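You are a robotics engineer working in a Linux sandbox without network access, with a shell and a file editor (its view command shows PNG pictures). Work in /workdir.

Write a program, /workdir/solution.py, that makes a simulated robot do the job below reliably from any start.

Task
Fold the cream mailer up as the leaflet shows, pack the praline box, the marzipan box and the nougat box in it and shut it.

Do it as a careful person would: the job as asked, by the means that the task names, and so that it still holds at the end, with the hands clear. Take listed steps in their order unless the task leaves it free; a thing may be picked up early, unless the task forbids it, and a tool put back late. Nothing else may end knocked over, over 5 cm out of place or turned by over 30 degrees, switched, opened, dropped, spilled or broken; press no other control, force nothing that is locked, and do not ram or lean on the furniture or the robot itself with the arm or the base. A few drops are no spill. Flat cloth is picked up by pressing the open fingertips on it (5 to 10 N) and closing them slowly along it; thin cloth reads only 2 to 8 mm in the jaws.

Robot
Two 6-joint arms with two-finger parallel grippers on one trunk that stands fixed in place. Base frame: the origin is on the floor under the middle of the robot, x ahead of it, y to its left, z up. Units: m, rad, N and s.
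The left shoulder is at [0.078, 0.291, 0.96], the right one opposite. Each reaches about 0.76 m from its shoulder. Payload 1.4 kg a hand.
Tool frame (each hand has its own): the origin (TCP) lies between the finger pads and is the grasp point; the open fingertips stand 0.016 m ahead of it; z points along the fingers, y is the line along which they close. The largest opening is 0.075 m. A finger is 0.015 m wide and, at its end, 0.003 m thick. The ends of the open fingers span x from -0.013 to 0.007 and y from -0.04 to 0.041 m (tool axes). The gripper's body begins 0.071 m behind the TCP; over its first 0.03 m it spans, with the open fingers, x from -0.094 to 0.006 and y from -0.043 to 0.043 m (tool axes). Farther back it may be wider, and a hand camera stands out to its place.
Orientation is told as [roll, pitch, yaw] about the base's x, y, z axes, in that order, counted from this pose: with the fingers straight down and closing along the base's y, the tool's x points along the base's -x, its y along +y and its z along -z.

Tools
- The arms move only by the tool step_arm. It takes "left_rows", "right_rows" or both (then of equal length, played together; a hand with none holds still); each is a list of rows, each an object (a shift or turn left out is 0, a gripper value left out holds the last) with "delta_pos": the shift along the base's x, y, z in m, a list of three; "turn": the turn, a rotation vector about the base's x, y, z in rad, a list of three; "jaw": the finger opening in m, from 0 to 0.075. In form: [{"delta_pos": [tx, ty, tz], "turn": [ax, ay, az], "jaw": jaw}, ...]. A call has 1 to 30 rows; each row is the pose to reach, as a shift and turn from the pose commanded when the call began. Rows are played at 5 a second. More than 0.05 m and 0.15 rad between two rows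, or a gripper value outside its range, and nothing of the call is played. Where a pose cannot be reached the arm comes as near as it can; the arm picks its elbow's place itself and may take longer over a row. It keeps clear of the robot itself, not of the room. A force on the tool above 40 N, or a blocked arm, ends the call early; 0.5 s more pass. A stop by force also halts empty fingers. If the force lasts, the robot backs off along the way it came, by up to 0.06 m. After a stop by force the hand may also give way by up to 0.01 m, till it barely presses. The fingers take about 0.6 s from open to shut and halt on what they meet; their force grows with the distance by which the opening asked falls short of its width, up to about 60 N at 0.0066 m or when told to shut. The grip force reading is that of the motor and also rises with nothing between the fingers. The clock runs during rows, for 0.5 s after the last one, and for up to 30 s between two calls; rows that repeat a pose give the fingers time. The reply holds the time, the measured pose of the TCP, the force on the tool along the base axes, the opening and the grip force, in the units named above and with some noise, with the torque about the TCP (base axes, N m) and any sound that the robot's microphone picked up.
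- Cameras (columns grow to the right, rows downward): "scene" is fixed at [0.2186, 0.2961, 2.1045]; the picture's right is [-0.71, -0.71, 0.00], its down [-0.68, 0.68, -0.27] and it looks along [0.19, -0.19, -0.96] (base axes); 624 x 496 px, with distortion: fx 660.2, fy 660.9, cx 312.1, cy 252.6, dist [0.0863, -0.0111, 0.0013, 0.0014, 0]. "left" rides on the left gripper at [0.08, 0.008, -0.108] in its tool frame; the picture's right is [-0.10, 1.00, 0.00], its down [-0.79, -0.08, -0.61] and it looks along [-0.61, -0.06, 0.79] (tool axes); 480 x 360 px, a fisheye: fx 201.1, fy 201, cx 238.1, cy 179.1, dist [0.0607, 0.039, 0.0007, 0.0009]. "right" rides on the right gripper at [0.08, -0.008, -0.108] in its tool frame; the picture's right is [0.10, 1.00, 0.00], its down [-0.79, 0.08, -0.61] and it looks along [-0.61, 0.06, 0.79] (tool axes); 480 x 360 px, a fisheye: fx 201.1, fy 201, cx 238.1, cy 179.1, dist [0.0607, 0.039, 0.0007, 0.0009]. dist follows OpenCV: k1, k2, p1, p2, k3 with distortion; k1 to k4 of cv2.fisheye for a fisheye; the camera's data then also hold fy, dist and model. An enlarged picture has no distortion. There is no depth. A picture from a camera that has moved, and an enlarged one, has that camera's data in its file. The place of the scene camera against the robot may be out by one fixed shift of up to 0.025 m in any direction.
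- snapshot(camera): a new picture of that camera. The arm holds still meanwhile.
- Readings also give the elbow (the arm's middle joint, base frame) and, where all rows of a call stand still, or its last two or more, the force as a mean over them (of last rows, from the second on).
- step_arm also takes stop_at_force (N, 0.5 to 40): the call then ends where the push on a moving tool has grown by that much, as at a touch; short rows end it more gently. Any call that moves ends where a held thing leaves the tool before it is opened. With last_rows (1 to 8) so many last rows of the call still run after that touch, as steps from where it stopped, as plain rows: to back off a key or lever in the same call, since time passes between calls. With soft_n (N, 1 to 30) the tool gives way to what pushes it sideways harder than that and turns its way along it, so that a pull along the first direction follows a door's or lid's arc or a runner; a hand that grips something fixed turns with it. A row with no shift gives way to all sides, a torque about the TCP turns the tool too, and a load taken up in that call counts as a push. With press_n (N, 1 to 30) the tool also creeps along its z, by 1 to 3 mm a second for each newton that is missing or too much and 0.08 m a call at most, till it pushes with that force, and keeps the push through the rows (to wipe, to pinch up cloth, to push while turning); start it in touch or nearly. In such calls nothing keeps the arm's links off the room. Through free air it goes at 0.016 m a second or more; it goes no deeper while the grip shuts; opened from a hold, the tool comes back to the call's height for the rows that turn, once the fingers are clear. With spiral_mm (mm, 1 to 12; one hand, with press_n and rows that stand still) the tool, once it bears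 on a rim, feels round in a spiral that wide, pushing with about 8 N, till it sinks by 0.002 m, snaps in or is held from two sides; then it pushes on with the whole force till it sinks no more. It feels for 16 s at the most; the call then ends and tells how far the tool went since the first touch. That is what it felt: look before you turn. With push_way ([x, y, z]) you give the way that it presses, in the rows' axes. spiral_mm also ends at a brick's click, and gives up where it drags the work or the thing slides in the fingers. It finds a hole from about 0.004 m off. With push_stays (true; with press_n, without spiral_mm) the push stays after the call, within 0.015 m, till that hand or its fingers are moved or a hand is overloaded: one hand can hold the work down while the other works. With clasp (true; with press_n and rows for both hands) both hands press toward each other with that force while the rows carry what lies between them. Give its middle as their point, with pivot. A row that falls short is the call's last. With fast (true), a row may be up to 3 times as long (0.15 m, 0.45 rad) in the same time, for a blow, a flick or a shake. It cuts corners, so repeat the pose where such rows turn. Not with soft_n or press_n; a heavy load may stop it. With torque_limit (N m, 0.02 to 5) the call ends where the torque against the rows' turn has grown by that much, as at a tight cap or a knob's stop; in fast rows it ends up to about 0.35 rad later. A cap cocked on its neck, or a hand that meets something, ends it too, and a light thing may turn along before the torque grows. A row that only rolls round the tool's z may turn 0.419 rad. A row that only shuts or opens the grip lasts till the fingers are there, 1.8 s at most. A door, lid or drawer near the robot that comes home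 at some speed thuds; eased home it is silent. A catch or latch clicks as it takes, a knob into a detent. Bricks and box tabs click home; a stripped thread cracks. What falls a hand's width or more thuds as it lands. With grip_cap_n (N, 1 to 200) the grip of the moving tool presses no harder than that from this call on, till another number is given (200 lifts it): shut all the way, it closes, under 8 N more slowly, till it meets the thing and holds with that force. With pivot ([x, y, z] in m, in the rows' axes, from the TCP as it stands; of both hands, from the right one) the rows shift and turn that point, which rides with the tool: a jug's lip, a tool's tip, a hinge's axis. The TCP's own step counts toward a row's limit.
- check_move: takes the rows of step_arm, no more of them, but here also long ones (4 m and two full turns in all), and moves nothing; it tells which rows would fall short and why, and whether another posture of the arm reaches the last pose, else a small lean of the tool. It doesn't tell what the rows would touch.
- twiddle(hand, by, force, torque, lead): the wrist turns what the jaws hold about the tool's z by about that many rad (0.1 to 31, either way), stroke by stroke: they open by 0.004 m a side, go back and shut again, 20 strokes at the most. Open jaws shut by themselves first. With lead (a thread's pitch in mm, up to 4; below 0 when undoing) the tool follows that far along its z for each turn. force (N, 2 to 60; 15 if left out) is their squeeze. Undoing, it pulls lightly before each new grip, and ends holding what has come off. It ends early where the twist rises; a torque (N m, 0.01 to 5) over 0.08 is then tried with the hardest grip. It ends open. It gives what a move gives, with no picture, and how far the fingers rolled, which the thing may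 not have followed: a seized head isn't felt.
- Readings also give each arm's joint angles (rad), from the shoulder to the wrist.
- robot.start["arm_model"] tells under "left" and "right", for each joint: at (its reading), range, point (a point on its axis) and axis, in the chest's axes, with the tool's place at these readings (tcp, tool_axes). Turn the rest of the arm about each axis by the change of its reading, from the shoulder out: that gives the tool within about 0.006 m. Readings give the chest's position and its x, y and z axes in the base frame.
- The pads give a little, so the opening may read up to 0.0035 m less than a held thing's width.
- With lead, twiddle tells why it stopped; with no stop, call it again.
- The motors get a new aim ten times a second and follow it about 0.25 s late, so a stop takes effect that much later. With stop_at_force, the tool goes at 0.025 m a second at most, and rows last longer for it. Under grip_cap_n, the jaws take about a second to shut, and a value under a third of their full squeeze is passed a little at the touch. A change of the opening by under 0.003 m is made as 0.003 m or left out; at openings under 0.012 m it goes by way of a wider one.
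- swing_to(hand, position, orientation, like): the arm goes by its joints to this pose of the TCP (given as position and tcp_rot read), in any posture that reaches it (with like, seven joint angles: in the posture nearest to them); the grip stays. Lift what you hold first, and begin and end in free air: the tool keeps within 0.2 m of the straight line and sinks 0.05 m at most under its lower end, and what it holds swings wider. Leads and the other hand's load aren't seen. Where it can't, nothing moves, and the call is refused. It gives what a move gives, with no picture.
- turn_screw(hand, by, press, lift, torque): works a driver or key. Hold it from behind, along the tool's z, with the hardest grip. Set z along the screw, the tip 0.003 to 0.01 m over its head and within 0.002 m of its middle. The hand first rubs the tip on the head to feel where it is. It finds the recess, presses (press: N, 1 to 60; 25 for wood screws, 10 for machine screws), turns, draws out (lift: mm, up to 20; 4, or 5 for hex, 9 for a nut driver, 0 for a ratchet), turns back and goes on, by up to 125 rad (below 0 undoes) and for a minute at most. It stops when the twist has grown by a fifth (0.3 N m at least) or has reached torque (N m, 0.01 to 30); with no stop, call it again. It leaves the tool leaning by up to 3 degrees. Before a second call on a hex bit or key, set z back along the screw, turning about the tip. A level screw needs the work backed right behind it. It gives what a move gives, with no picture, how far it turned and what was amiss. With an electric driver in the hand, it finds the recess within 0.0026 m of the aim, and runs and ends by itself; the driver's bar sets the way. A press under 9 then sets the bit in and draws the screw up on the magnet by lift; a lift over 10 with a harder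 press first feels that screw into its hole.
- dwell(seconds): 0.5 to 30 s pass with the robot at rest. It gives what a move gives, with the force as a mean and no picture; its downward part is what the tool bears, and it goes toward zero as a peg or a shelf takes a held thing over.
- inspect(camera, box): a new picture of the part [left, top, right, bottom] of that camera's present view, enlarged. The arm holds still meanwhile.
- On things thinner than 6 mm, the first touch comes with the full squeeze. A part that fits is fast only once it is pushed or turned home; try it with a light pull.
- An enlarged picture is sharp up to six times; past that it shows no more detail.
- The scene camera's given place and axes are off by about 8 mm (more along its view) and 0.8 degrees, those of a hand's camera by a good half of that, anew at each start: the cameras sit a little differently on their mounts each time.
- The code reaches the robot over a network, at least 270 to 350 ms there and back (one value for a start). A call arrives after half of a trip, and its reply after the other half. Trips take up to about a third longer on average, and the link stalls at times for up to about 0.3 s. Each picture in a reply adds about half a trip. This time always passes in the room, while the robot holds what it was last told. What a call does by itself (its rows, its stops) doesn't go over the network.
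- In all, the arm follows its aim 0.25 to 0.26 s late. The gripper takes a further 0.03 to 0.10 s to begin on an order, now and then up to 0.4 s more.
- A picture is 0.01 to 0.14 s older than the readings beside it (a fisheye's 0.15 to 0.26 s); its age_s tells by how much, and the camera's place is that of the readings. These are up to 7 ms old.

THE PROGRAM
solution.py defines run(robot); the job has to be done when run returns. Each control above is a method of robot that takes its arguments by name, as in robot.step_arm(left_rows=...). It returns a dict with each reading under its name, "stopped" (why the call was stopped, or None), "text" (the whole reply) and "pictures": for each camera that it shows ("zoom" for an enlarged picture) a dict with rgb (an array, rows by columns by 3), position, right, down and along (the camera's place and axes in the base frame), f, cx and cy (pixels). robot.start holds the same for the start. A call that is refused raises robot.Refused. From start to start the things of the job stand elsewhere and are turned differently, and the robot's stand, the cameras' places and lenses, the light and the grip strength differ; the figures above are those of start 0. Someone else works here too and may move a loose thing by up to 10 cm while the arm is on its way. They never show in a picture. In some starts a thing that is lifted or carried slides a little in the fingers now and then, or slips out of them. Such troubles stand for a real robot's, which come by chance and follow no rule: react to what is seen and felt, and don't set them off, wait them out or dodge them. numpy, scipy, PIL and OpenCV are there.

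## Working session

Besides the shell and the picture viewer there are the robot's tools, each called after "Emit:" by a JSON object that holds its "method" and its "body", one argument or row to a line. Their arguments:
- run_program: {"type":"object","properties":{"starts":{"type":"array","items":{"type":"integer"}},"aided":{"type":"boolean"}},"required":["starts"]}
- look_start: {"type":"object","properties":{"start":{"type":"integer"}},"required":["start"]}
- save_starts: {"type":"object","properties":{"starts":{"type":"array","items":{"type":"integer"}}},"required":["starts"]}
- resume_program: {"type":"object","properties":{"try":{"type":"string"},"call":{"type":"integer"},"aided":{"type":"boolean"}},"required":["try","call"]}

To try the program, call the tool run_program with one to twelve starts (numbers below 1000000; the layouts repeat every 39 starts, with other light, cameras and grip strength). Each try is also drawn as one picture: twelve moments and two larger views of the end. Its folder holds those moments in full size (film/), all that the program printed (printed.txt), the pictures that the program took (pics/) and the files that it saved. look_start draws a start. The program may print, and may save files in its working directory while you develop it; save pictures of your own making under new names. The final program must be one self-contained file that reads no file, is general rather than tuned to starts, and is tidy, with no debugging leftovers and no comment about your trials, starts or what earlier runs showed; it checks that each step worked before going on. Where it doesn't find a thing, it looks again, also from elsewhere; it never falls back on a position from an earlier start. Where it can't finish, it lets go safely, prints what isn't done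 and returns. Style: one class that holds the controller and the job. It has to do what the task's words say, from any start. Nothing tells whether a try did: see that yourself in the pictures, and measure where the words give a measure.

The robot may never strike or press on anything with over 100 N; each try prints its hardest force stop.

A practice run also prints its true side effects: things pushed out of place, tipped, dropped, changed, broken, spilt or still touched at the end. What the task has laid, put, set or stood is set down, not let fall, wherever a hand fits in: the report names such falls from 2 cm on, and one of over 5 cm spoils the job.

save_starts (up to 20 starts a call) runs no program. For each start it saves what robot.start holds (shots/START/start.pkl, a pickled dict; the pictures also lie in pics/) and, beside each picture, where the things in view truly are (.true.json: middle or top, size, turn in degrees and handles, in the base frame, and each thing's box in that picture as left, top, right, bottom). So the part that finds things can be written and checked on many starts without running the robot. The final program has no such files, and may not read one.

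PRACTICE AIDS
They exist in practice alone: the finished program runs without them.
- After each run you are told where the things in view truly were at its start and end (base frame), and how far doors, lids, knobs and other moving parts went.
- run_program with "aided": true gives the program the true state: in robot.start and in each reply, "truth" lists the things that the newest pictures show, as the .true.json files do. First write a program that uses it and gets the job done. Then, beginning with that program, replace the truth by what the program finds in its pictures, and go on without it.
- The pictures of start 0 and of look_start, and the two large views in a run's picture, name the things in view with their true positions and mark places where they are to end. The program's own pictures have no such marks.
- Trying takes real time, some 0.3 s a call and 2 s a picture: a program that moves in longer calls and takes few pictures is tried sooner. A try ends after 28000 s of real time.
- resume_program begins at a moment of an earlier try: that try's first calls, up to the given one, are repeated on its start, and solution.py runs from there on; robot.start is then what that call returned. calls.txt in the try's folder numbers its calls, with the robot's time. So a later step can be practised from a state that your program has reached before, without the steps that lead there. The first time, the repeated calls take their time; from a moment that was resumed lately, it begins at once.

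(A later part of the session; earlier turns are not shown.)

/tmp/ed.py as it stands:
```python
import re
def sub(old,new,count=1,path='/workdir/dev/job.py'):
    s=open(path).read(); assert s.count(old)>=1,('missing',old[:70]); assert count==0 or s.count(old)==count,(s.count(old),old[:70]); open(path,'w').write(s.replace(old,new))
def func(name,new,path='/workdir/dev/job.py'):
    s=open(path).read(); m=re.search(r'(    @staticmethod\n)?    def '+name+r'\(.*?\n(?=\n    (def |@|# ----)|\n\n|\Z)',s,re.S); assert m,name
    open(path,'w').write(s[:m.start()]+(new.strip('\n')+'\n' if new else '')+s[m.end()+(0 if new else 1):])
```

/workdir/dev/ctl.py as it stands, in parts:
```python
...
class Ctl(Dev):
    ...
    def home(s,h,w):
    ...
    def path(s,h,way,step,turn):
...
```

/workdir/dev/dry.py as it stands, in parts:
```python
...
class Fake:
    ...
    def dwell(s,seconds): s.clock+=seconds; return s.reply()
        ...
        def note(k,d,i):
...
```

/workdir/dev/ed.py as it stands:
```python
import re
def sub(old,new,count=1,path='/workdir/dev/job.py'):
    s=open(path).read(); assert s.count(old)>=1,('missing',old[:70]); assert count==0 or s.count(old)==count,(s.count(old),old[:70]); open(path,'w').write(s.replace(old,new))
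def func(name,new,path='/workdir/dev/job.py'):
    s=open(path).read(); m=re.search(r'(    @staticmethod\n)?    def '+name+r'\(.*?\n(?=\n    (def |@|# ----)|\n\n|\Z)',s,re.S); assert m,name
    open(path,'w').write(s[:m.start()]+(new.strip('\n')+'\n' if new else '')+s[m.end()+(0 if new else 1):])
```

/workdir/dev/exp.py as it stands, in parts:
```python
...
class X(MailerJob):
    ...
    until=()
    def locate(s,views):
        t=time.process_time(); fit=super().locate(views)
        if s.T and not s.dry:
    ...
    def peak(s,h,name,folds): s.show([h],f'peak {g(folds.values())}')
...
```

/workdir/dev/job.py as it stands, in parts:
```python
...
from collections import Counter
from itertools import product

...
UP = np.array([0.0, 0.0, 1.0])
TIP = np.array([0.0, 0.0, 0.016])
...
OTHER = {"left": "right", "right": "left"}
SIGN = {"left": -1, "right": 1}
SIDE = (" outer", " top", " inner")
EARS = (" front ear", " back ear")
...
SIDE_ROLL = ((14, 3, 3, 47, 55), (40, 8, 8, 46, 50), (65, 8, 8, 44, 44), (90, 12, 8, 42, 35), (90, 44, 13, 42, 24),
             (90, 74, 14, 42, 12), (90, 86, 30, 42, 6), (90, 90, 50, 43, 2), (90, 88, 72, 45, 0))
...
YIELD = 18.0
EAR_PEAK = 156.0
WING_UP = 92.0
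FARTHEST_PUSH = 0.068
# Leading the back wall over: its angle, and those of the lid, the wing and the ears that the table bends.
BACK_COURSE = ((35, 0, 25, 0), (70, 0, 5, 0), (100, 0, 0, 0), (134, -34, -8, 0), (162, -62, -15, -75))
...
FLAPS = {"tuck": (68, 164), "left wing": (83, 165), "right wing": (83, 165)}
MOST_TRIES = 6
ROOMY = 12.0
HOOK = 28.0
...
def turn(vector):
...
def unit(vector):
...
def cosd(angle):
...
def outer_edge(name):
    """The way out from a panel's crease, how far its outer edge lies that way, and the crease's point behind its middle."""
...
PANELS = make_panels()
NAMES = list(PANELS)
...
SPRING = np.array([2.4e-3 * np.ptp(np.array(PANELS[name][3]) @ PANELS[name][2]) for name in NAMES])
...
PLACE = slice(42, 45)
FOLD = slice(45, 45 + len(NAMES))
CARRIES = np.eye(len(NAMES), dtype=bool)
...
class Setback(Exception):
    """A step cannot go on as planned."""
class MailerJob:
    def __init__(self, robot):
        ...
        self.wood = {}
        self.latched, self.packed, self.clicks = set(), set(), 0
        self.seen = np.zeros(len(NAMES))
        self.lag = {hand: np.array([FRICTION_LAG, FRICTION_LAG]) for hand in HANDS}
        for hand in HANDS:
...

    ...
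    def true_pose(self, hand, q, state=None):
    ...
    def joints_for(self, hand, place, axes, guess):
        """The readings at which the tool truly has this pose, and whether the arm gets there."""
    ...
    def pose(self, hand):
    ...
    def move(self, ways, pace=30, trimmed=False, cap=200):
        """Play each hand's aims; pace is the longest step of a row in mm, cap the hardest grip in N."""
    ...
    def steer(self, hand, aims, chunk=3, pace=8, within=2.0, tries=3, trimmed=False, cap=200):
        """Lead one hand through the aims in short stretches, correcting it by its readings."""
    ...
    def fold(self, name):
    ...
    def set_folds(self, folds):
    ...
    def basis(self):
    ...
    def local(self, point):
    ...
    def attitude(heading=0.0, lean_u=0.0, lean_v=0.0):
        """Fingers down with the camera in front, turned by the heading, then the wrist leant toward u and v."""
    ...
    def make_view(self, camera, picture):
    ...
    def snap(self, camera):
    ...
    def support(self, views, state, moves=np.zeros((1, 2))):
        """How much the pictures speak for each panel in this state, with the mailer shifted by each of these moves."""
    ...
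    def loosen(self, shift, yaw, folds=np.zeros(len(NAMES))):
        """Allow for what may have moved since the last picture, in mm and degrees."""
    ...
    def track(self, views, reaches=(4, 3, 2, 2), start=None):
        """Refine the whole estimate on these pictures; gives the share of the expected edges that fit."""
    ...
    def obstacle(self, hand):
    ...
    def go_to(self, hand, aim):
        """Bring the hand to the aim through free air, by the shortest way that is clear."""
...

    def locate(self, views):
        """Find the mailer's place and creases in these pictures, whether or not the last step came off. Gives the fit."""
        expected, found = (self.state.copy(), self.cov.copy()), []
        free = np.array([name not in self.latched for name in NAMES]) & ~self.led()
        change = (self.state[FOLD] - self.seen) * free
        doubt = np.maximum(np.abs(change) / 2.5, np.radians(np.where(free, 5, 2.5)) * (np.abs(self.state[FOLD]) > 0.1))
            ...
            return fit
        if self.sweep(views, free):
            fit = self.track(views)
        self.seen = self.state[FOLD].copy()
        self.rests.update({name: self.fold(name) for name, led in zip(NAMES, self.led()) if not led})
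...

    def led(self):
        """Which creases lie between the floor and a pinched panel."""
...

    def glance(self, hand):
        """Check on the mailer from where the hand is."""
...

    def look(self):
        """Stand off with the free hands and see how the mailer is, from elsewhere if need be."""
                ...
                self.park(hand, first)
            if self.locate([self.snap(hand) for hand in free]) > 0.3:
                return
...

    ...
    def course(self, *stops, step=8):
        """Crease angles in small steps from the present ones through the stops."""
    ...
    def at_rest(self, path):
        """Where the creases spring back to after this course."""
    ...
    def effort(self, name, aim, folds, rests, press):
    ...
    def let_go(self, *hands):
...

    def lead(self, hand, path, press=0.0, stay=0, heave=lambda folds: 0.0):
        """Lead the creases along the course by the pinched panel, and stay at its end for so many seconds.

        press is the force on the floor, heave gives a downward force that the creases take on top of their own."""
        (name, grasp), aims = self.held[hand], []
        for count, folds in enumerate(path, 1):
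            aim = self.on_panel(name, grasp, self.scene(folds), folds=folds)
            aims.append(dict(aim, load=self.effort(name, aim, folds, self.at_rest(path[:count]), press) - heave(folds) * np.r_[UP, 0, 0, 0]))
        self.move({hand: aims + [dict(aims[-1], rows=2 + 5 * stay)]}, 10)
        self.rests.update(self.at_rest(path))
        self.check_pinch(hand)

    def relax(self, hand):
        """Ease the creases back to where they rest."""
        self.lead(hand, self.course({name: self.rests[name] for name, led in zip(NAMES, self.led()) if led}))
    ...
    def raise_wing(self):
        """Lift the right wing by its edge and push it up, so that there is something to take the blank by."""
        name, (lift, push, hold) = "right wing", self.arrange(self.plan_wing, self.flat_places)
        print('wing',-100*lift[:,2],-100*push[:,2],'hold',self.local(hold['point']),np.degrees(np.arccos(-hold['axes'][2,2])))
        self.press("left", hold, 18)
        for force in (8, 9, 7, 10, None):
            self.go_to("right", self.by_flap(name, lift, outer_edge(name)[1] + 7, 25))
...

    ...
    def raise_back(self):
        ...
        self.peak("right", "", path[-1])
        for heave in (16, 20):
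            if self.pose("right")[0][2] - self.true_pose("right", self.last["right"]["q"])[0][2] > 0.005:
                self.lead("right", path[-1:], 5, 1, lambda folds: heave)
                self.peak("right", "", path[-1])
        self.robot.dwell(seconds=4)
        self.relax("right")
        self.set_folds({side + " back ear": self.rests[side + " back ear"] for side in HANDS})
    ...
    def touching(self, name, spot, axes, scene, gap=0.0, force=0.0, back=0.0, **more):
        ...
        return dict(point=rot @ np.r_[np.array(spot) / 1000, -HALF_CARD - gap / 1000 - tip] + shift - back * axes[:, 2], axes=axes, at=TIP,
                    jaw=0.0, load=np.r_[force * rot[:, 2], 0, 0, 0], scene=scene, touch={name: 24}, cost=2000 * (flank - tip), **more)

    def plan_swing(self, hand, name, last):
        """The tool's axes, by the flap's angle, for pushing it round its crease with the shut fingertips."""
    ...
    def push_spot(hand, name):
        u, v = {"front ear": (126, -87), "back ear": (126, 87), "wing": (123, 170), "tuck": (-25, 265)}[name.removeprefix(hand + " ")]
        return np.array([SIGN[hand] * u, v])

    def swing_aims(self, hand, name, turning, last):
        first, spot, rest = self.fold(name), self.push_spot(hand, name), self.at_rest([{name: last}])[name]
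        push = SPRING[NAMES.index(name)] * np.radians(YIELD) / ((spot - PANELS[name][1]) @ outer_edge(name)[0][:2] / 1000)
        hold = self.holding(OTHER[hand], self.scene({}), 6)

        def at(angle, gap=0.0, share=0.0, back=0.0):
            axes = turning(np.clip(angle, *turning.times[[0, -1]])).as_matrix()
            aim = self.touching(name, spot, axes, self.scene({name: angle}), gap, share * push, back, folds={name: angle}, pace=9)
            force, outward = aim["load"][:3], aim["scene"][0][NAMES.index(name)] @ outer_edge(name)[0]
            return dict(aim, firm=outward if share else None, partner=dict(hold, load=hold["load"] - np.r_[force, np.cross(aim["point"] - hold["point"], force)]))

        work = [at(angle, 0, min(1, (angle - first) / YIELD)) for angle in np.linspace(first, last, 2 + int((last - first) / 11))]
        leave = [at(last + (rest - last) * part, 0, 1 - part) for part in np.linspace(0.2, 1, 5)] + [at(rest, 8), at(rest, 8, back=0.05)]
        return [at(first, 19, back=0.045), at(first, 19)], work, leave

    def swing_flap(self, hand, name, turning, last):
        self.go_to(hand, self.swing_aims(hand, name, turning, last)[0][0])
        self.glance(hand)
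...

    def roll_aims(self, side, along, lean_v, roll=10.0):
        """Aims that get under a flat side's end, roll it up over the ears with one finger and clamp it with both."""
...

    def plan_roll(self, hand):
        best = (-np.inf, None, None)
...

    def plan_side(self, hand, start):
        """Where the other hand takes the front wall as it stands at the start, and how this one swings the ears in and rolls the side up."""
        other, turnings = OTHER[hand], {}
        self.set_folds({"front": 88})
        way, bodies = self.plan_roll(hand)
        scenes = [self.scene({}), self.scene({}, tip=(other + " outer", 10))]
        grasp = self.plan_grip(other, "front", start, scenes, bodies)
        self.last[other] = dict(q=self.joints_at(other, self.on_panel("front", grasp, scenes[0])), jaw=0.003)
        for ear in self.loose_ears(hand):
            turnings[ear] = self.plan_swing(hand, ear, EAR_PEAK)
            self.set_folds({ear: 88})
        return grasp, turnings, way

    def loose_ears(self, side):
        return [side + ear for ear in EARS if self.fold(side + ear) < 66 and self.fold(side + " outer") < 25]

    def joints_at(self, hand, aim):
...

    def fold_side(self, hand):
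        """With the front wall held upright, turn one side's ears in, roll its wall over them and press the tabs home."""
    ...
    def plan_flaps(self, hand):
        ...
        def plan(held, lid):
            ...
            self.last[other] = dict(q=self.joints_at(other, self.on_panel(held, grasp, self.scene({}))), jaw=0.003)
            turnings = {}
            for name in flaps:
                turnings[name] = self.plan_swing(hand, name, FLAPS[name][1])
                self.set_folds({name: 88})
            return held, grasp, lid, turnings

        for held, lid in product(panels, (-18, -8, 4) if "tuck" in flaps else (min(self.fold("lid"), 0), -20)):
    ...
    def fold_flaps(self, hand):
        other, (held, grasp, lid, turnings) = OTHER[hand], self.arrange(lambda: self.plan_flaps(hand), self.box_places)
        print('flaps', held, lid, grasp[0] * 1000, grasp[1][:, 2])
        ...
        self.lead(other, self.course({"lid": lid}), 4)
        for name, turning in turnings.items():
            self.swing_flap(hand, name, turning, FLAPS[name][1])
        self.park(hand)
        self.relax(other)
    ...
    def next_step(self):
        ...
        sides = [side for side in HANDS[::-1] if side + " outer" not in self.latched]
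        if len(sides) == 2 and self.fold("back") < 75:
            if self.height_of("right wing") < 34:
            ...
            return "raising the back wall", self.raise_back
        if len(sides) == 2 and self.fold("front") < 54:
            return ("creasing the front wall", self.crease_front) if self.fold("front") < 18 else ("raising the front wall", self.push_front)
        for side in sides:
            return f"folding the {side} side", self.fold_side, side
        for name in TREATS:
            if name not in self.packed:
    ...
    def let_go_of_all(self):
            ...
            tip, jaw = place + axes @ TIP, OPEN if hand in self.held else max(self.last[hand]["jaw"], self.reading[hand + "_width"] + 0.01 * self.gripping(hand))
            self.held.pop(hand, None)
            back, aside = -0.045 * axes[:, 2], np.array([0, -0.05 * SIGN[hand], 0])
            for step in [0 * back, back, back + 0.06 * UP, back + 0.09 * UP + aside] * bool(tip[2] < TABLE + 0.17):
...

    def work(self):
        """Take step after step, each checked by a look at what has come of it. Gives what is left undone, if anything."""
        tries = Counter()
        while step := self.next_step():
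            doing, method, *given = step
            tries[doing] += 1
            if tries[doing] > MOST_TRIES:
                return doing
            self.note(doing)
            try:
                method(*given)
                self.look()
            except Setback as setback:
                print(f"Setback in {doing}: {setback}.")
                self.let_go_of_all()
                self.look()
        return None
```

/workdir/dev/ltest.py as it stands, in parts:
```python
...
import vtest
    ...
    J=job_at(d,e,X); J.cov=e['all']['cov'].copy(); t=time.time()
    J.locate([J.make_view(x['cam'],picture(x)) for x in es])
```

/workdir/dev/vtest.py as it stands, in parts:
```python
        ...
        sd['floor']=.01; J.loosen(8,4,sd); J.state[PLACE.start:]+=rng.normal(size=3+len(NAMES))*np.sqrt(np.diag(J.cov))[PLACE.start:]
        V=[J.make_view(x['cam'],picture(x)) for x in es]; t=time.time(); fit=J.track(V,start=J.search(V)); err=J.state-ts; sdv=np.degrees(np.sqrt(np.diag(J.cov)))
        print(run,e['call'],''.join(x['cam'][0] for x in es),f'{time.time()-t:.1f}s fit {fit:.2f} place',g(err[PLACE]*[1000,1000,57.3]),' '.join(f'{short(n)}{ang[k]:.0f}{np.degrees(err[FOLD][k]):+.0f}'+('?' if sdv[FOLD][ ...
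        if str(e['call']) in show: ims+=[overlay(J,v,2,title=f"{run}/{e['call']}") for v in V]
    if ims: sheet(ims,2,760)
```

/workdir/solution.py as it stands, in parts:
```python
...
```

```bash
cd /workdir; cat > /tmp/e2.py <<'E'
import sys; sys.path.insert(0,'/workdir/dev')
from ed import *
func('sweep','''
    def sweep(self, views):
        """Try all angles for the free creases whose panels are hardly seen where they should be."""
        angles, free = np.radians(np.arange(-70, 171, 5)), self.free()
        for k in np.flatnonzero(free[1:]) + 1:
            now, state, scores = self.support(views, self.state)[0], self.state.copy(), []
            if now[k] < 5 and now[CARRIES[k]].sum() < 12:
                for state[FOLD.start + k] in angles:
                    scores.append(self.support(views, state).sum())
                if max(scores) > now.sum() + 4: print('   sweep',NAMES[k],round(now[k],1),round(now[CARRIES[k]].sum(),1),round(now.sum()),round(self.fold(NAMES[k])),'->',round(np.degrees(angles[np.argmax(scores)])),round(max(scores)-now.sum(),1))
                if max(scores) > now.sum() + 10:
                    self.state[FOLD.start + k] = angles[np.argmax(scores)]
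                    self.loosen(0, 0, 5 * CARRIES[k] * free)
                    self.track(views)
''')
sub('''        if self.sweep(views, free):
            fit = self.track(views)
''','''        if thorough:
            self.sweep(views)
''')
sub("def locate(self, views):","def locate(self, views, thorough=False):")
sub('''        free = np.array([name not in self.latched for name in NAMES]) & ~self.led()
        change =''','''        free = self.free()
        change =''')
sub('''    def glance(self, hand):''','''    def free(self):
        return np.array([name not in self.latched for name in NAMES]) & ~self.led()

    def glance(self, hand):''')
sub("if self.locate([self.snap(hand) for hand in free]) > 0.3:","if self.locate([self.snap(hand) for hand in free], True) > 0.3:")
sub("def locate(s,views):","def locate(s,views,thorough=False):",path='/workdir/dev/exp.py')
sub("fit=super().locate(views)","fit=super().locate(views,thorough); s.cpu=time.process_time()-t",path='/workdir/dev/exp.py')
sub("J.locate([J.make_view(x['cam'],picture(x)) for x in es])","""V=[J.make_view(x['cam'],picture(x)) for x in es]
    if min(v['place'][2] for v in V)>0.98:
        import io,contextlib; o=io.StringIO()
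        with contextlib.redirect_stdout(o): J.locate(V,True)
        if 'sweep' in o.getvalue() or calls: print(run,f'{J.cpu:.1f}s',o.getvalue().replace('\\n',';'))""",path='/workdir/dev/ltest.py')
E
python3 /tmp/e2.py; grep -n "def locate" dev/*.py; export OMP_NUM_THREADS=1; (python3 dev/ltest.py 058_start12,058_start0 > /tmp/a.txt 2>&1 & python3 dev/ltest.py 058_start19,057_start12 > /tmp/b.txt 2>&1; wait); cat /tmp/a.txt /tmp/b.txt | sed 's/   sweep//g' | cut -c1-260
```

```text
dev/dry.py:91:    def locate(s,views):
dev/exp.py:40:    def locate(s,views,thorough=False):
dev/job.py:1120:    def locate(self, views, thorough=False):
dev/job_ctx12.py:1084:    def locate(self, views):
dev/job_ctx13.py:1105:    def locate(self, views):
058_start12 1.0s  right wing -1.9 -1.9 160 -1 -> 55 17.5;#182 r fit77 418,150,-88 e-6,4,1 FW89+0 RFE88-6 BW82-1 RBE43-1? LBE-8-1 L-22+1 RLW59-2;
058_start12 1.5s  right front ear 4.8 4.8 301 81 -> 95 5.9; right wing 4.3 4.3 301 -1 -> 55 27.6; left front ear 4.7 4.7 327 0 -> 170 8.1;#190 lr fit66 422,150,-89 e-4,4,0 FW65+16? RFE88-7 BW80+0? RBE43-2 LBE-8-1 L-21-1 RLW59-2;
058_start12 1.6s  right front ear 1.7 1.7 289 81 -> 5 8.4; right wing 3.7 3.7 289 -1 -> 55 28.8; left front ear 4.8 4.8 318 0 -> 165 10.8;#202 lr fit72 421,150,-89 e-3,3,0 FW58+23? RFE88-7 LFE1+166 BW80+0? RBE43-2 LBE-8-1 L-21-0 RLW59-3;
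058_start12 0.7s  right wing -0.6 -0.6 145 -1 -> 55 15.8;#212 r fit78 428,151,-89 e-3,3,0 FW86+0 RFE88-6 BW77-1 RBE43-2 LBE-8-1 L-21+0 RLW59-2?;
058_start12 0.9s  right back ear -0.0 -0.0 146 66 -> 70 7.6; right wing -0.5 -0.5 146 -1 -> 55 15.7;#222 r fit77 428,151,-89 e-3,2,-0 FW87+0 RFE88-5 BW64+0 RBE69-3 LBE-8-1 L-21-1 RLW59-2?;
058_start12 4.1s  right back ear 0.0 0.0 140 66 -> 70 8.8; right wing -0.2 -0.2 140 -1 -> 60 16.1;#238 r fit75 426,154,-88 e-3,2,-0 FW87+0 RFE88-5 BW63-0 RBE74-7 LBE-6-1 L-21-0 RLW59-2?;
058_start12 2.1s  right front ear 4.3 4.3 301 81 -> 95 6.3; right wing 3.9 3.9 301 -1 -> 55 28.5; left front ear 4.1 4.1 327 0 -> 165 6.8;#243 lr fit73 428,156,-89 e-3,4,-0 FW65+17? RFE88-7 BW64+1? RBE74-3 LBE-6-1 L-21-1? RLW59-2;
058_start12 1.7s  right wing 3.4 3.4 339 -1 -> 55 28.8;#247 lr fit77 428,156,-89 e-5,4,0 FW65+0? RFE88-3 BW64-0? RBE74-3 LBE-6-1 L-21-0? RLW59-2;
058_start19 0.9s  left top 0.7 7.5 185 0 -> 170 4.7;#149 r fit86 426,204,-91 e-5,2,0 FW88+1 LBE-21-1 RFE86-2 BW74+0 LLW-5+5 L-24-1 RBE85-2;
058_start19 4.1s  right back ear 0.0 0.0 152 83 -> 5 5.5;#168 r fit86 426,206,-91 e-5,2,0 FW88+1 LBE-19-1 RFE86-1 BW81-0 ROW51-1? LLW-5+5 RWT36-13? RIW65+12 L-24-0 RBE85-2?;
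058_start19 1.6s  left front ear 2.9 2.9 302 0 -> -25 4.7;#173 lr fit67 430,208,-93 e-6,2,0 FW62+18? LBE-19+0? RFE86-2 BW81+0? ROW51-1 LLW-5+5 RWT36-18 RIW65+17 L-24-1 RBE85+2;
058_start19 0.9s  right back ear 0.0 0.0 150 89 -> 10 5.8;#192 r fit84 429,209,-92 e-8,4,0 FW88+1 LBE-19-0 RFE86-0 BW78-0 ROW50+1? LLW-5+5? RWT36-25? RIW65+22 L-24-0 RBE85+4;
058_start19 0.9s  right back ear 0.0 0.0 152 89 -> 10 6.1;#194 r fit84 429,209,-92 e-9,4,0 FW88+1 LBE-19-0 RFE86+0 BW78+0 ROW50+0? LLW-5+5? RWT36-25? RIW65+23 L-24-1 RBE85+4;
058_start19 2.7s  left top 0.7 6.9 166 0 -> 170 5.7;#211 r fit83 429,209,-92 e-5,2,0 FW88+1 LBE-19+0 RFE86+0 BW81-0 ROW28+3? LLW-5+5 RWT35-29? RIW65+24? L-24-0 RBE85+3;
```

```bash
cd /workdir; python3 dev/log.py 058_start19 195 209 r 2>&1 | cut -c1-200 | sed 's/ft=[^ ]* //; s/LBE=[^ ]* //; s/LLW=[^ ]* //; s/RLW=[^ ]*//; s/L=-2[0-9]//' ; sed -n 60,130p dev/dry.py
```

```text
195  r=152,-18,252 e=1,-1,1 F=-2,1,-2 w=75  429,209,-92 FW=88 RFE=86 BW=78 ROW=50 RWT=36 RIW=65  RBE=85 
196  r=137,-21,134 e=1,-1,0 F=-2,1,-3 w=0  429,209,-92 FW=88 RFE=86 BW=78 ROW=50 RWT=36 RIW=65  RBE=85 
197  r=121,-6,99 e=3,-1,-2 F=-3,1,-2 w=0  429,209,-92 FW=88 RFE=86 BW=78 ROW=50 RWT=36 RIW=65  RBE=85 
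198  r=117,-5,101 e=-1,0,0 F=-2,1,-2 w=0  429,209,-92 FW=88 RFE=86 BW=78 ROW=50 RWT=36 RIW=65  RBE=85 
199  r=108,-7,92 e=0,-2,0 F=-3,2,-3 w=0  429,209,-92 FW=88 RFE=86 BW=78 ROW=50 RWT=36 RIW=65  RBE=85 
200  r=104,-7,87 e=-1,-2,-1 F=-2,1,-3 w=0  429,209,-92 FW=88 RFE=86 BW=78 ROW=50 RWT=36 RIW=65  RBE=85 
201  r=62,-7,68 e=1,-2,42 F=-4,4,-14 w=40  429,209,-92 FW=88 RFE=86 BW=80 ROW=55 RWT=43 RIW=72  RBE=80 
202  r=65,-7,67 e=2,-2,44 F=-4,5,-15 w=36  429,209,-92 FW=88 RFE=86 BW=80 ROW=55 RWT=43 RIW=72  RBE=80 
203  r=83,-26,81 e=1,3,-2 F=0,-1,3 w=28  429,209,-92 FW=88 RFE=86 BW=82 ROW=45 RWT=38 RIW=69  RBE=85 
204  r=84,-28,83 e=2,3,-2 F=0,-1,3 w=28  429,209,-92 FW=88 RFE=86 BW=82 ROW=45 RWT=37 RIW=67  RBE=85 
205  r=83,-10,104 e=2,-1,-3 F=1,0,2 w=0  429,209,-92 FW=88 RFE=86 BW=81 ROW=40 RWT=36 RIW=65  RBE=85 
206  r=79,-7,80 e=-2,1,4 F=-1,0,-3 w=0  429,209,-92 FW=88 RFE=86 BW=81 ROW=38 RWT=36 RIW=68  RBE=85 
207  r=80,-8,76 e=-1,0,0 F=-1,0,-3 w=0  429,209,-92 FW=88 RFE=86 BW=81 ROW=36 RWT=36 RIW=71  RBE=85 
208  r=92,-12,48 e=11,-4,-19 F=0,-0,-18 w=0  429,209,-92 FW=90 RFE=87 BW=81 ROW=15 RWT=42 RIW=86  RBE=85 
209  r=95,-14,93 e=2,-2,-4 F=1,-0,3 w=0  429,209,-92 FW=89 RFE=86 BW=81 ROW=28 RWT=35 RIW=65  RBE=85 
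    def snap(s,c): F.clock+=.6; return dict(hand=c)
    X.snap=snap; X.track=lambda s,*a,**k:1.0; X.seat_camera=X.track; X.zoom=X.use_truth=lambda s,*a,**k:None; X.search_blank=lambda s,v:(1.0,s.state[PLACE].copy())
    X.mark=lambda s,n:print(f'[{n}] {F.clock:.0f}s'); X.draw=draw; X.show=lambda s,*a:None
    move=X.move
    def checked(s,ways,pace=30,trimmed=False,cap=200):
        plans={h:s.plan(h,a,pace) for h,a in ways.items()}; n=max(map(len,plans.values())); worst={}; state=s.state.copy()
        def note(k,d,i):
            if d<worst.get(k,(1e9,))[0]: worst[k]=(d,i)
        for i in range(1,n):
            rows={h:plans[h][min(i,len(plans[h])-1)] if h in plans else s.last[h] for h in HANDS}
            for h in plans:
                for name,a in rows[h].get('folds',{}).items(): state[FOLD.start+NAMES.index(name)]=np.radians(a)
            rots,shifts=s.frames(state); B={h:body(s,h,rows[h]) for h in HANDS}
            Cm={h:body(s,h,dict(rows[h],q=s.inverse(h,*s.command(h,rows[h]),rows[h]['q'])[0])) if np.abs(rows[h]['load']).max()>3 else B[h] for h in HANDS}
            note('cmd hands',cKDTree(Cm['left'][0]).query(Cm['right'][0])[0].min()*1000-10,i)
            note('hands',cKDTree(B['left'][0]).query(B['right'][0])[0].min()*1000-20,i)
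            note('arms',min(cKDTree(B['left'][2]).query(B['right'][2])[0].min()-0.08,cKDTree(B['left'][2]).query(B['right'][0])[0].min()-.04,cKDTree(B['right'][2]).query(B['left'][0])[0].min()-.04)*1000-20,i)
            for h in HANDS:
                W,C,arm=B[h]; far=C[:,2]<-0.006; T=cKDTree(W[far])
                if h in plans:
                    note(h+' table',(W[far,2].min()-TABLE)*1000-8,i); lim=s.chain[h]['limits']; d=np.minimum(rows[h]['q']-lim[:,0],lim[:,1]-rows[h]['q']); d[2]-=.15; note(f'{h} joint{d.argmin()}',d.min()*100-6,i)
                    low=W[W[:,2]<0.93]
                    if len(low): note(h+' platform',(low[:,0].min()-0.14)*1000,i)
                for k,name in enumerate(NAMES):
                    if not any(name in a.get('touch',{}) for a in ways.get(h,[])) and (h in plans): note(f'{h}~{name}',T.query(PC[k]@rots[k].T+shifts[k],distance_upper_bound=.02)[0].min()*1000-5,i)
        bad={k:v for k,v in worst.items() if v[0]<0}
        if bad:
            fr=[f for f in __import__('traceback').extract_stack() if f.name not in('go','st','steer','travel','checked','<module>','_run_code','run_path','_run_module_code')][-2:]
            print('  ',' '.join(f'{f.name}:{f.lineno}' for f in fr),f'({n-1} rows)',', '.join(f'{k} {d:.0f}@{i}' for k,(d,i) in bad.items()))
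        return move(s,ways,pace,trimmed,cap)
    if check: X.move=checked
    def locate(s,views):
        s.rests.update({n:s.fold(n) for n,l in zip(NAMES,s.led()) if not l}); return 1.0
    X.locate=locate; X.spot_treat=lambda s,v,n:n in s.blocks; X.gripping=lambda s,h:h in s.held or bool(s.carried); X.check_grip=lambda s,n:None; X.survey=lambda s:s.look()
    roll=X.roll_side
    def rolled(s,*a): roll(s,*a); s.clicks=2
    X.roll_side=rolled
    return F
def verbose():
    sup=X.suppose
    def suppose(s,places,plan):
        def p():
            try: return plan()
            except Setback as e: print('     at',g(s.state[PLACE]*[1000,1000,57.3]),e); raise
        if len(places)==0: print('     no places')
        return sup(s,places,p)
    X.suppose=suppose
def state(start,n):
    F=install(start,False); J=X(F); J.__dict__.update(pickle.load(open(f'/tmp/dry/s{start}_{n}.pkl','rb'))); print(g(J.state[PLACE]*[1000,1000,57.3]),{n:round(J.fold(n)) for n in NAMES if abs(J.fold(n))>1}); return J
if __name__=='__main__':
    F=install(int(sys.argv[1]) if len(sys.argv)>1 else 4); os.makedirs('/tmp/dry',exist_ok=True); os.chdir('/tmp/dry')
    runpy.run_path('/workdir/solution.py')['run'](F); print('dry time',round(F.clock))
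```

```bash
cd /workdir; cat > /tmp/e3.py <<'E'
import sys; sys.path.insert(0,'/workdir/dev')
from ed import *
sub("from itertools import product","from functools import cache\nfrom itertools import product, takewhile")
sub("if now[k] < 5 and now[CARRIES[k]].sum() < 12:","if now[k] < 5 and now[CARRIES[k]].sum() < 12 or NAMES[k] in (\"front\", \"lid\"):")
sub("if max(scores) > now.sum() + 4: print","if max(scores) > now.sum() + 12: print")
sub("if max(scores) > now.sum() + 10:","if max(scores) > now.sum() + 12:")
sub("self.latched, self.packed, self.clicks = set(), set(), 0\n","self.latched, self.packed, self.clicks = set(), set(), 0\n        self.tries, self.stood = Counter(), 0.0\n")
func('lead','''
    def lead(self, hand, path, press=0.0, stay=0, heave=lambda folds: 0.0):
        """Lead the creases by the pinched panel along the course, as far as the hand reaches, and stay for so many seconds.

        press is the force on the floor, heave gives a downward force that the creases take on top of their own."""
        (name, grasp), aims = self.held[hand], []
        for count, folds in enumerate(path, 1):
            aim = self.on_panel(name, grasp, self.scene(folds), folds=folds)
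            aims.append(dict(aim, load=self.effort(name, aim, folds, self.at_rest(path[:count]), press) - heave(folds) * np.r_[UP, 0, 0, 0]))
        aims[1:] = takewhile(lambda aim: self.joints_for(hand, aim["point"] - aim["axes"] @ TIP, aim["axes"], self.last[hand]["q"])[1], aims[1:])
        self.move({hand: aims + [dict(aims[-1], rows=2 + 5 * stay)]}, 10)
        self.rests.update(self.at_rest(path[:len(aims)]))
        self.check_pinch(hand)
''')
func('relax','''
    def sprung(self):
        """Where the creases that a hand holds would rest without it."""
        return {name: self.rests[name] for name, led in zip(NAMES, self.led()) if led}

    def relax(self, hand):
        self.lead(hand, self.course(self.sprung()))
''')
sub('''            self.held.pop(hand, None)
''','''            self.set_folds(self.sprung())
            self.held.pop(hand, None)
''')
func('arrange','''
    def arrange(self, plan, places, within=np.inf):
        """Make the plan. If it cannot be made here, or not so near to one of the places, bring the mailer to the first that allows it."""
        for moves in range(10):
            here, others = self.state[PLACE].copy(), list(places())
            stay = moves > 4 or min((self.apart(here, place) for place in others), default=0) < within
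            goal, made = self.suppose([here] + others if stay else others + [here], plan)
            if goal is here:
                return made
            self.bring(goal)
            self.look()
        raise Setback("the mailer does not come to where the hands can work on it")
''')
sub('self.arrange(self.plan_wing, self.flat_places)','self.arrange(self.plan_wing, self.flat_places, 0.014)')
sub("for force in (8, 9, 7, 10, None):",'for force in [*np.roll((8, 9, 10, 6, 7), self.tries["raising the wing"] - 1)[:4], None]:')
sub('''        for heave in (16, 20):
            if self.pose("right")[0][2] - self.true_pose("right", self.last["right"]["q"])[0][2] > 0.005:
                self.lead("right", path[-1:], 5, 1, lambda folds: heave)
                self.peak("right", "", path[-1])
        self.robot.dwell(seconds=4)
''','''        if self.pose("right")[0][2] - self.true_pose("right", self.last["right"]["q"])[0][2] > 0.005:
            self.lead("right", self.course({}), 5, 1, lambda folds: 18)
        self.reading = self.robot.dwell(seconds=28)
        self.peak("right", "", path[-1])
''')
func('thread','''
    def thread(self, hand, station, keys, ways):
        """The tool's axes by angle, clear of everything and changing little; station gives the aims for an angle and axes."""
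        costs, axes = np.array([way[0] for way in ways]), np.array([way[1] for way in ways])
        apart = np.arccos(np.clip((np.einsum("aij,bij->ab", axes, axes) - 1) / 2, -1, 1))
        apart = np.where(apart < 0.62, 5 * apart + 8 * apart ** 2, np.inf)
        tolls, near, other = np.full((len(keys), len(ways)), np.inf), np.ones(len(ways), bool), self.obstacle(OTHER[hand])
        for toll, key in zip(tolls, keys):
            for k in np.flatnonzero(near):
                aims = station(key, axes[k])
                if clear := self.bodies(hand, aims, other):
                    toll[k] = costs[k] + (ROOMY - clear[0]) ** 2 / ROOMY + aims[0]["cost"]
            near = (apart[toll < np.inf] < np.inf).any(0)

        @cache
        def blocked(i, first, second):
            turning = Slerp(keys[i:i + 2], Rotation.from_matrix(axes[[first, second]]))
            return not self.bodies(hand, [station(angle, turning(angle).as_matrix())[0] for angle in np.linspace(*keys[i:i + 2], 7)[1:-1]], other)

        links = np.array([apart] * (len(keys) - 1))
        for _ in range(300):
            total, before = tolls[0], []
            for link, toll in zip(links, tolls[1:]):
                sums = total[:, None] + link
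                total, before = sums.min(0) + toll, [sums.argmin(0)] + before
            if total.min() == np.inf:
                break
            picks = [total.argmin()]
            for best in before:
                picks.insert(0, best[picks[0]])
            faults = [link for link in zip(range(len(links)), picks, picks[1:]) if blocked(*link)]
            if not faults:
                return Slerp(keys, Rotation.from_matrix(axes[picks]))
            links[tuple(np.transpose(faults))] = np.inf
        raise Setback(f"the {hand} hand finds no way round")
''')
sub("scene=scene, touch={name: 24}, cost=2000 * (flank - tip), **more)","scene=scene, cost=2000 * (flank - tip),\n                    touch={part: 24 for part in NAMES if name in (part, PANELS[part][0])}, **more)")
func('plan_swing','''
    def swayed(self, name, angle):
        """The creases' angles while a flap is pushed round: a back wall that nothing holds goes along with its ear."""
        if "back ear" not in name or "back" in self.latched:
            return {name: angle}
        back = self.fold("back")
        return {name: angle, "back": back + (np.interp(angle, (70, 130), (90, min(back, 77))) - back) * min(1, abs(angle - self.fold(name)) / 20)}

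    def plan_swing(self, hand, name, last):
        """The tool's axes, by the flap's angle, for pushing it round its crease with the shut fingertips."""
        first, spot, scene = self.fold(name), self.push_spot(hand, name), cache(lambda angle: self.scene(self.swayed(name, angle)))
        ways = [(np.hypot(lean_u, lean_v) / 30, self.attitude(heading, SIGN[hand] * lean_u, lean_v))
                for heading in range(-120, 121, 30) for lean_u in (0, 15, 28, 40, 52, 66) for lean_v in (-54, -38, -24, -12, 0, 12)]

        def station(angle, axes):
            if angle == first:
                return [dict(self.touching(name, spot, axes, scene(angle), 19, back=back), touch={}) for back in (0, 0.02, 0.045)]
            return [self.touching(name, spot, axes, scene(angle))]

        return self.thread(hand, station, np.linspace(first, last, 2 + int((last - first) / 24)), ways)
''')
sub('''u, v = {"front ear": (126, -87), "back ear": (126, 87), "wing": (123, 170), "tuck": (-25, 265)}[name.removeprefix(hand + " ")]''','''u, v = PUSH_SPOTS[name.removeprefix(hand + " ")]''')
sub("MOST_TRIES = 6\n",'PUSH_SPOTS = {"front ear": (126, -87), "back ear": (126, 87), "back": (75, 90), "wing": (123, 170), "tuck": (-25, 265)}\nMOST_TRIES = 6\n')
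func('swing_aims','''
    def swing_aims(self, hand, name, turning, last):
        first, spot, rest = self.fold(name), self.push_spot(hand, name), self.at_rest([{name: last}])[name]
        push = SPRING[NAMES.index(name)] * np.radians(YIELD) / ((spot - PANELS[name][1]) @ outer_edge(name)[0][:2] / 1000)
        hold = self.holding(OTHER[hand], self.scene({}), 6)

        def at(angle, gap=0.0, share=0.0, back=0.0, sway=last):
            axes, folds = turning(np.clip(angle, *turning.times[[0, -1]])).as_matrix(), self.swayed(name, sway) | {name: angle}
            aim = self.touching(name, spot, axes, self.scene(folds), gap, share * push, back, folds=folds, pace=9)
            force, outward = aim["load"][:3], aim["scene"][0][NAMES.index(name)] @ outer_edge(name)[0]
            return dict(aim, firm=outward if share else None, partner=dict(hold, load=hold["load"] - np.r_[force, np.cross(aim["point"] - hold["point"], force)]))

        work = [at(angle, 0, min(1, (angle - first) / YIELD), sway=angle) for angle in np.linspace(first, last, 2 + int((last - first) / 11))]
        leave = [at(last + (rest - last) * part, 0, 1 - part) for part in np.linspace(0.2, 1, 5)] + [at(rest, 8), at(rest, 8, back=0.05)]
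        return [at(first, 19, back=0.045, sway=first), at(first, 19, sway=first)], work, leave
''')
sub('''    def swing_flap(self, hand, name, turning, last):
''','''    def swing_flap(self, hand, name, last):
        turning = self.plan_swing(hand, name, last)
''')
func('roll_aims','''
    def roll_aims(self, side, along, lean_v, under):
        """Aims that get under a flat side's end, roll it up over the ears with one finger and clamp it with both.

        A side that has sprung open is taken between the fingers from the first."""
        s, names = SIGN[side], [side + part for part in SIDE]
        ears = {side + " front ear": 90, side + " back ear": 90}
        touch = dict.fromkeys(names + list(ears), 70) | {"floor": 9, "table": 9}

        def axes(lean):
            return turn(np.radians([0, s * lean, 0])) @ self.attitude(0, 0, lean_v)

        tipped = self.scene(ears, tip=(OTHER[side] + " outer", TIPPED))
        come = [self.aim((s * u, along, under + up), axes(55), 0, scene=tipped, touch=touch, pace=10) for u, up in ((250, 22), (232, 2), (199, 0))]
        work, stations, first = [], np.array(SIDE_ROLL), np.array([self.fold(name) for name in names])
        curled, (outer, _, inner) = first[1:].sum() > 80, map(NAMES.index, names)
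        for part in np.linspace(0, 8, 33):
            angles = np.maximum([np.interp(part, range(9), column) for column in stations.T[:3]], np.minimum(first, stations[-1, :3]))
            behind, folds = (90 - angles[0]) * curled, dict(zip(names, angles))
            far, lean = (np.interp(angles.sum() + behind, stations[:, :3].sum(1), column) for column in stations.T[3:])
            rots, shifts = scene = self.scene(folds | ears)
            tip, lean = rots[inner] @ (s * (0.1581 + far / 1000), along / 1000, -0.003) + shifts[inner], lean * (1 + 0.7 * curled)
            jaw = (1000 * (tip - shifts[outer]) @ rots[outer][:, 2] + (3 if curled else 9.7)) / cosd(lean)
            jaw = jaw if part >= 4 or curled else np.interp(part, (1, 4), (0, 60))
            push = np.interp(part, (2, 3), (0.8, 1.8)) * rots[outer if behind else inner][:, 2] @ self.basis()
            work.append(self.aim(self.local(tip), axes(lean + behind), jaw, push, at=(0, -s * np.sign(axes(0)[0, 1]) * jaw / 2, 16),
                                 scene=scene, touch=touch, folds=folds, pace=7))
        if first.sum() > 45:
            start = dict(work[0], load=np.zeros(6))
            away = np.zeros(3) if curled else -unit(work[0]["load"][:3])
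            come = [dict(start, point=start["point"] + gap * away - back * start["axes"][:, 2], jaw=min(0.075, start["jaw"] + 0.018 * curled))
                    for gap, back in ((0.018, 0.045), (0.018, 0), (0.004, 0))]
        shut = dict(zip(names, (90, 71, 109)))
        more = dict(scene=self.scene(shut | ears), touch=touch, folds=shut)
        clamp = [self.aim((s * 85, along, 13), axes(0), 0, rows=6, ease=True, **more),
                 self.aim((s * 85, along, 11), axes(0), 0, (0, 0, -6), rows=8, **more),
                 self.aim((s * 85, along, 12), axes(0), 0, rows=2, **more),
                 self.aim((s * 82, along, 12), axes(0), 28, rows=7, ease=True, **more),
                 self.aim((s * 82, along - 25, 85), axes(0), 28, pace=14, **more)]
        return come, work, clamp
''')
sub("WING_UP = 92.0\n","WING_UP = 92.0\nTIPPED = 12.0\n")
func('plan_roll','''
    def plan_roll(self, hand, other=None):
        best = (-np.inf, None, None)
        for along, lean_v, under in product((-5, -15, 5), (-15, -8, -22, -29), (20, 28, 36)):
            cost = abs(lean_v + 15) / 7 + abs(along + 10) / 8 + (under - 20) / 3
            if ROOMY - cost > best[0]:
                come, work, clamp = self.roll_aims(hand, along, lean_v, under)
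                found = self.bodies(hand, come + work[::4] + clamp[-2:], other)
                if found and found[0] - cost > best[0]:
                    best = (found[0] - cost, (along, lean_v, under), found[1])
        if best[1] is None:
            raise Setback(f"the {hand} hand cannot roll its side up")
        return best[1:]
''')
func('roll_side','''
    def roll_side(self, hand):
        """See that the back wall is upright, tip the mailer to get under the side, and roll that up over the ears."""
        other, self.clicks = OTHER[hand], 0
        if "back" not in self.latched and self.fold("back") < 86:
            self.swing_flap(hand, "back", 96)
            self.set_folds({"back": 84})
            self.look()
        way = self.plan_roll(hand, self.obstacle(other))[0]
        come, work, clamp = self.roll_aims(hand, *way)
        print('roll',way)
        self.steer(other, [self.holding(other, come[0]["scene"], 8 * (sum(self.fold(hand + part) for part in SIDE) > 45), rows=5)], tries=1)
        self.go_to(hand, come[0])
        self.steer(hand, come[:2])
        self.move({hand: come[2:]}, trimmed=True)
        self.peak(hand, "", {})
        self.move({other: [self.holding(other, self.scene({}), 8, rows=5)], hand: [dict(work[0], rows=5)]})
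        self.check_pinch(other)
        self.move({hand: work[1:]})
        self.peak(hand, "", work[-1]["folds"])
        self.move({hand: clamp})
''')
func('plan_side','''
    def plan_side(self, hand, start):
        """The other hand's pinch on the front wall, as that stands at the start, with which this one can fold its side."""
        other = OTHER[hand]
        self.set_folds({"front": 88})
        scenes = [self.scene({}), self.scene({}, tip=(other + " outer", TIPPED))]
        grasp = self.plan_grip(other, "front", start, scenes, self.plan_roll(hand)[1])
        self.last[other] = dict(q=self.joints_at(other, self.on_panel("front", grasp, scenes[0])), jaw=0.003)
        for ear in self.loose_ears(hand):
            self.plan_swing(hand, ear, EAR_PEAK)
            self.set_folds({ear: 88})
        if "back" not in self.latched:
            self.set_folds({"back": min(self.fold("back"), 77)})
            self.plan_swing(hand, "back", 96)
        return grasp
''')
sub("self.fold(side + ear) < 66 and","self.fold(side + ear) < 72 and")
func('fold_side','''
    def take_front(self, side):
        """Hold the front wall upright with the other hand, at a place where this side can be folded."""
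        def plan():
            start = self.scene({})
            return self.suppose([self.state[PLACE].copy(), *self.places_near(0.395, 0.1, -90)], lambda: self.plan_side(side, start))

        hand, (place, grasp) = OTHER[side], self.arrange(plan, lambda: self.places_near(0.41, 0.14, -90))
        print('side', place * [1000, 1000, 57.3], grasp[0] * 1000, grasp[1][:, 2])
        self.pinch(hand, "front", grasp)
        if self.apart(place, self.state[PLACE]) > 0.008:
            self.lead(hand, self.course({"front": 88}), 1)
            self.tow(hand, place)
        self.lead(hand, self.course({"front": 88}), 8)

    def rolled(self, side):
        return self.fold(side + " outer") > 78 and sum(self.fold(side + part) for part in SIDE) > 250

    def press_side(self, hand):
        """Press on the rolled side wall till its tabs click home."""
        names = [hand + part for part in SIDE]
        for along in (-8, 18, -24):
            self.press_top(hand, self.find_top(hand, 81, along, [self.scene({})], []), 19)
            self.let_go(hand)
            self.set_folds(dict.fromkeys(names, 90))
            self.look()
            if not self.rolled(hand):
                return
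            if self.clicks > 1:
                break
        self.latch(dict.fromkeys(names + [hand + ear for ear in EARS], 90) | {"front": 88.5, "back": 88.5})
        self.release(OTHER[hand])
''')
sub('''            turnings = {}
            for name in flaps:
                turnings[name] = self.plan_swing(hand, name, FLAPS[name][1])
                self.set_folds({name: 88})
            return held, grasp, lid, turnings
''','''            for name in flaps:
                self.plan_swing(hand, name, FLAPS[name][1])
                self.set_folds({name: 88})
            return held, grasp, lid
''')
sub("(held, grasp, lid, turnings) = OTHER[hand]","(held, grasp, lid) = OTHER[hand]")
sub('''        for name, turning in turnings.items():
            self.swing_flap(hand, name, turning, FLAPS[name][1])
''','''        for name in self.loose_flaps(hand):
            self.swing_flap(hand, name, FLAPS[name][1])
''')
sub('''        if len(sides) == 2 and self.fold("back") < 75:''','''        self.stood = max(self.stood, self.fold("back"))
        if len(sides) == 2 and self.stood < 76:''')
sub('''        if len(sides) == 2 and self.fold("front") < 54:''','''        if len(sides) == 2 and self.fold("front") < 44:''')
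sub('''            return f"folding the {side} side", self.fold_side, side
''','''            if OTHER[side] not in self.held:
                return f"holding the front wall for the {side} side", self.take_front, side
            for ear in self.loose_ears(side):
                return f"turning the {ear} in", self.swing_flap, side, ear, EAR_PEAK
            if self.rolled(side):
                return f"pressing the {side} side home", self.press_side, side
            return f"rolling the {side} side up", self.roll_side, side
''')
func('work','''
    def work(self):
        """Take step after step, each checked by a look at what has come of it. Gives what is left undone, if anything."""
        while True:
            doing = "looking at the mailer"
            try:
                self.look()
                if not (step := self.next_step()):
                    return None
                doing, method, *given = step
                self.tries[doing] += 1
                if self.tries[doing] > MOST_TRIES:
                    return doing
                self.note(doing)
                method(*given)
            except Setback as setback:
                print(f"Setback in {doing}: {setback}.")
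                self.let_go_of_all()
                self.tries["setbacks"] += 1
                if self.tries["setbacks"] > 4 * MOST_TRIES:
                    return doing
''')
sub("    def locate(s,views):","    def locate(s,views,thorough=False):",path='/workdir/dev/dry.py')
E
python3 /tmp/e3.py; cat dev/dryall.py; sed -n '/def survey/,/def lookout/p' dev/job.py; cat dev/batch.sh
```

```text
import sys; sys.path.insert(0,'/workdir/dev')
from dry import *
import cProfile, pstats
"""dryall.py START [step-number] [check] [prof]"""
start=int(sys.argv[1]); F=install(start,'check' in sys.argv); os.makedirs('/tmp/dry',exist_ok=True); os.chdir('/tmp/dry')
job.MOST_TRIES=1
if 'v' in sys.argv: verbose()
J=X(F); t0=time.process_time(); n=0
def note(s,d):
    global n; n+=1
    pickle.dump({k:v for k,v in s.__dict__.items() if k!='robot'},open(f'/tmp/dry/s{start}_{n}.pkl','wb'))
    print(f"== {n} {d} sim {F.clock:.0f} cpu {time.process_time()-t0:.0f} at {g(s.state[PLACE]*[1000,1000,57.3])}",flush=True)
X.note=note
if len(sys.argv)>2 and sys.argv[2].isdigit(): J.__dict__.update(pickle.load(open(f'/tmp/dry/s{start}_{sys.argv[2]}.pkl','rb'))); n=int(sys.argv[2])-1
else: J.survey()
pr=cProfile.Profile()
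if 'prof' in sys.argv: pr.enable()
print('LEFT:',J.work(),f'sim {F.clock:.0f} cpu {time.process_time()-t0:.0f}')
if 'prof' in sys.argv: pr.disable(); pstats.Stats(pr).strip_dirs().sort_stats('cumtime').print_stats(32)
    def survey(self):
        """Find the blank, learn each arm's errors from pictures of it, and find what stands round it."""
        self.travel({hand: [self.lookout(0.3, -0.4 * SIGN[hand], 0)] for hand in HANDS})
        for hand in HANDS:
            self.calibrate(hand)
        self.take_bearings(self.snap("left"))
        views = []
        for spot in ((0.31, 0.3, -4), (0.4, 0.17, 35)):
            self.travel({"left": [self.lookout(*spot)]})
            views.append(self.snap("left"))
        self.table_edge = self.find_table_edge(views)
        leaflet = self.find_leaflet(views[-1])
        if leaflet:
            self.blocks["leaflet"] = leaflet
        self.park("left")
        for name in TREATS:
            if name not in self.blocks:
                self.find_treat(name)
        frame = turn(UP * self.blocks["marzipan box"][1])
        spots = np.array([self.blocks[name][0] for name in TREATS]) @ frame
        self.blocks["board"] = (frame @ np.r_[(spots.min(0) + spots.max(0))[:2] / 2, TABLE + BOARD / 2], self.blocks["marzipan box"][1],
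                                np.r_[np.ptp(spots, axis=0)[:2] / 2 + (0.043, 0.07), BOARD / 2])
        self.look()

    @staticmethod
    def lookout(x, y, lean):
#!/bin/bash
export OMP_NUM_THREADS=1 OPENBLAS_NUM_THREADS=1; mkdir -p /tmp/out
for s in "$@"; do nice python3 /workdir/dev/dryall.py $s > /tmp/out/$s.txt 2>&1; done
```

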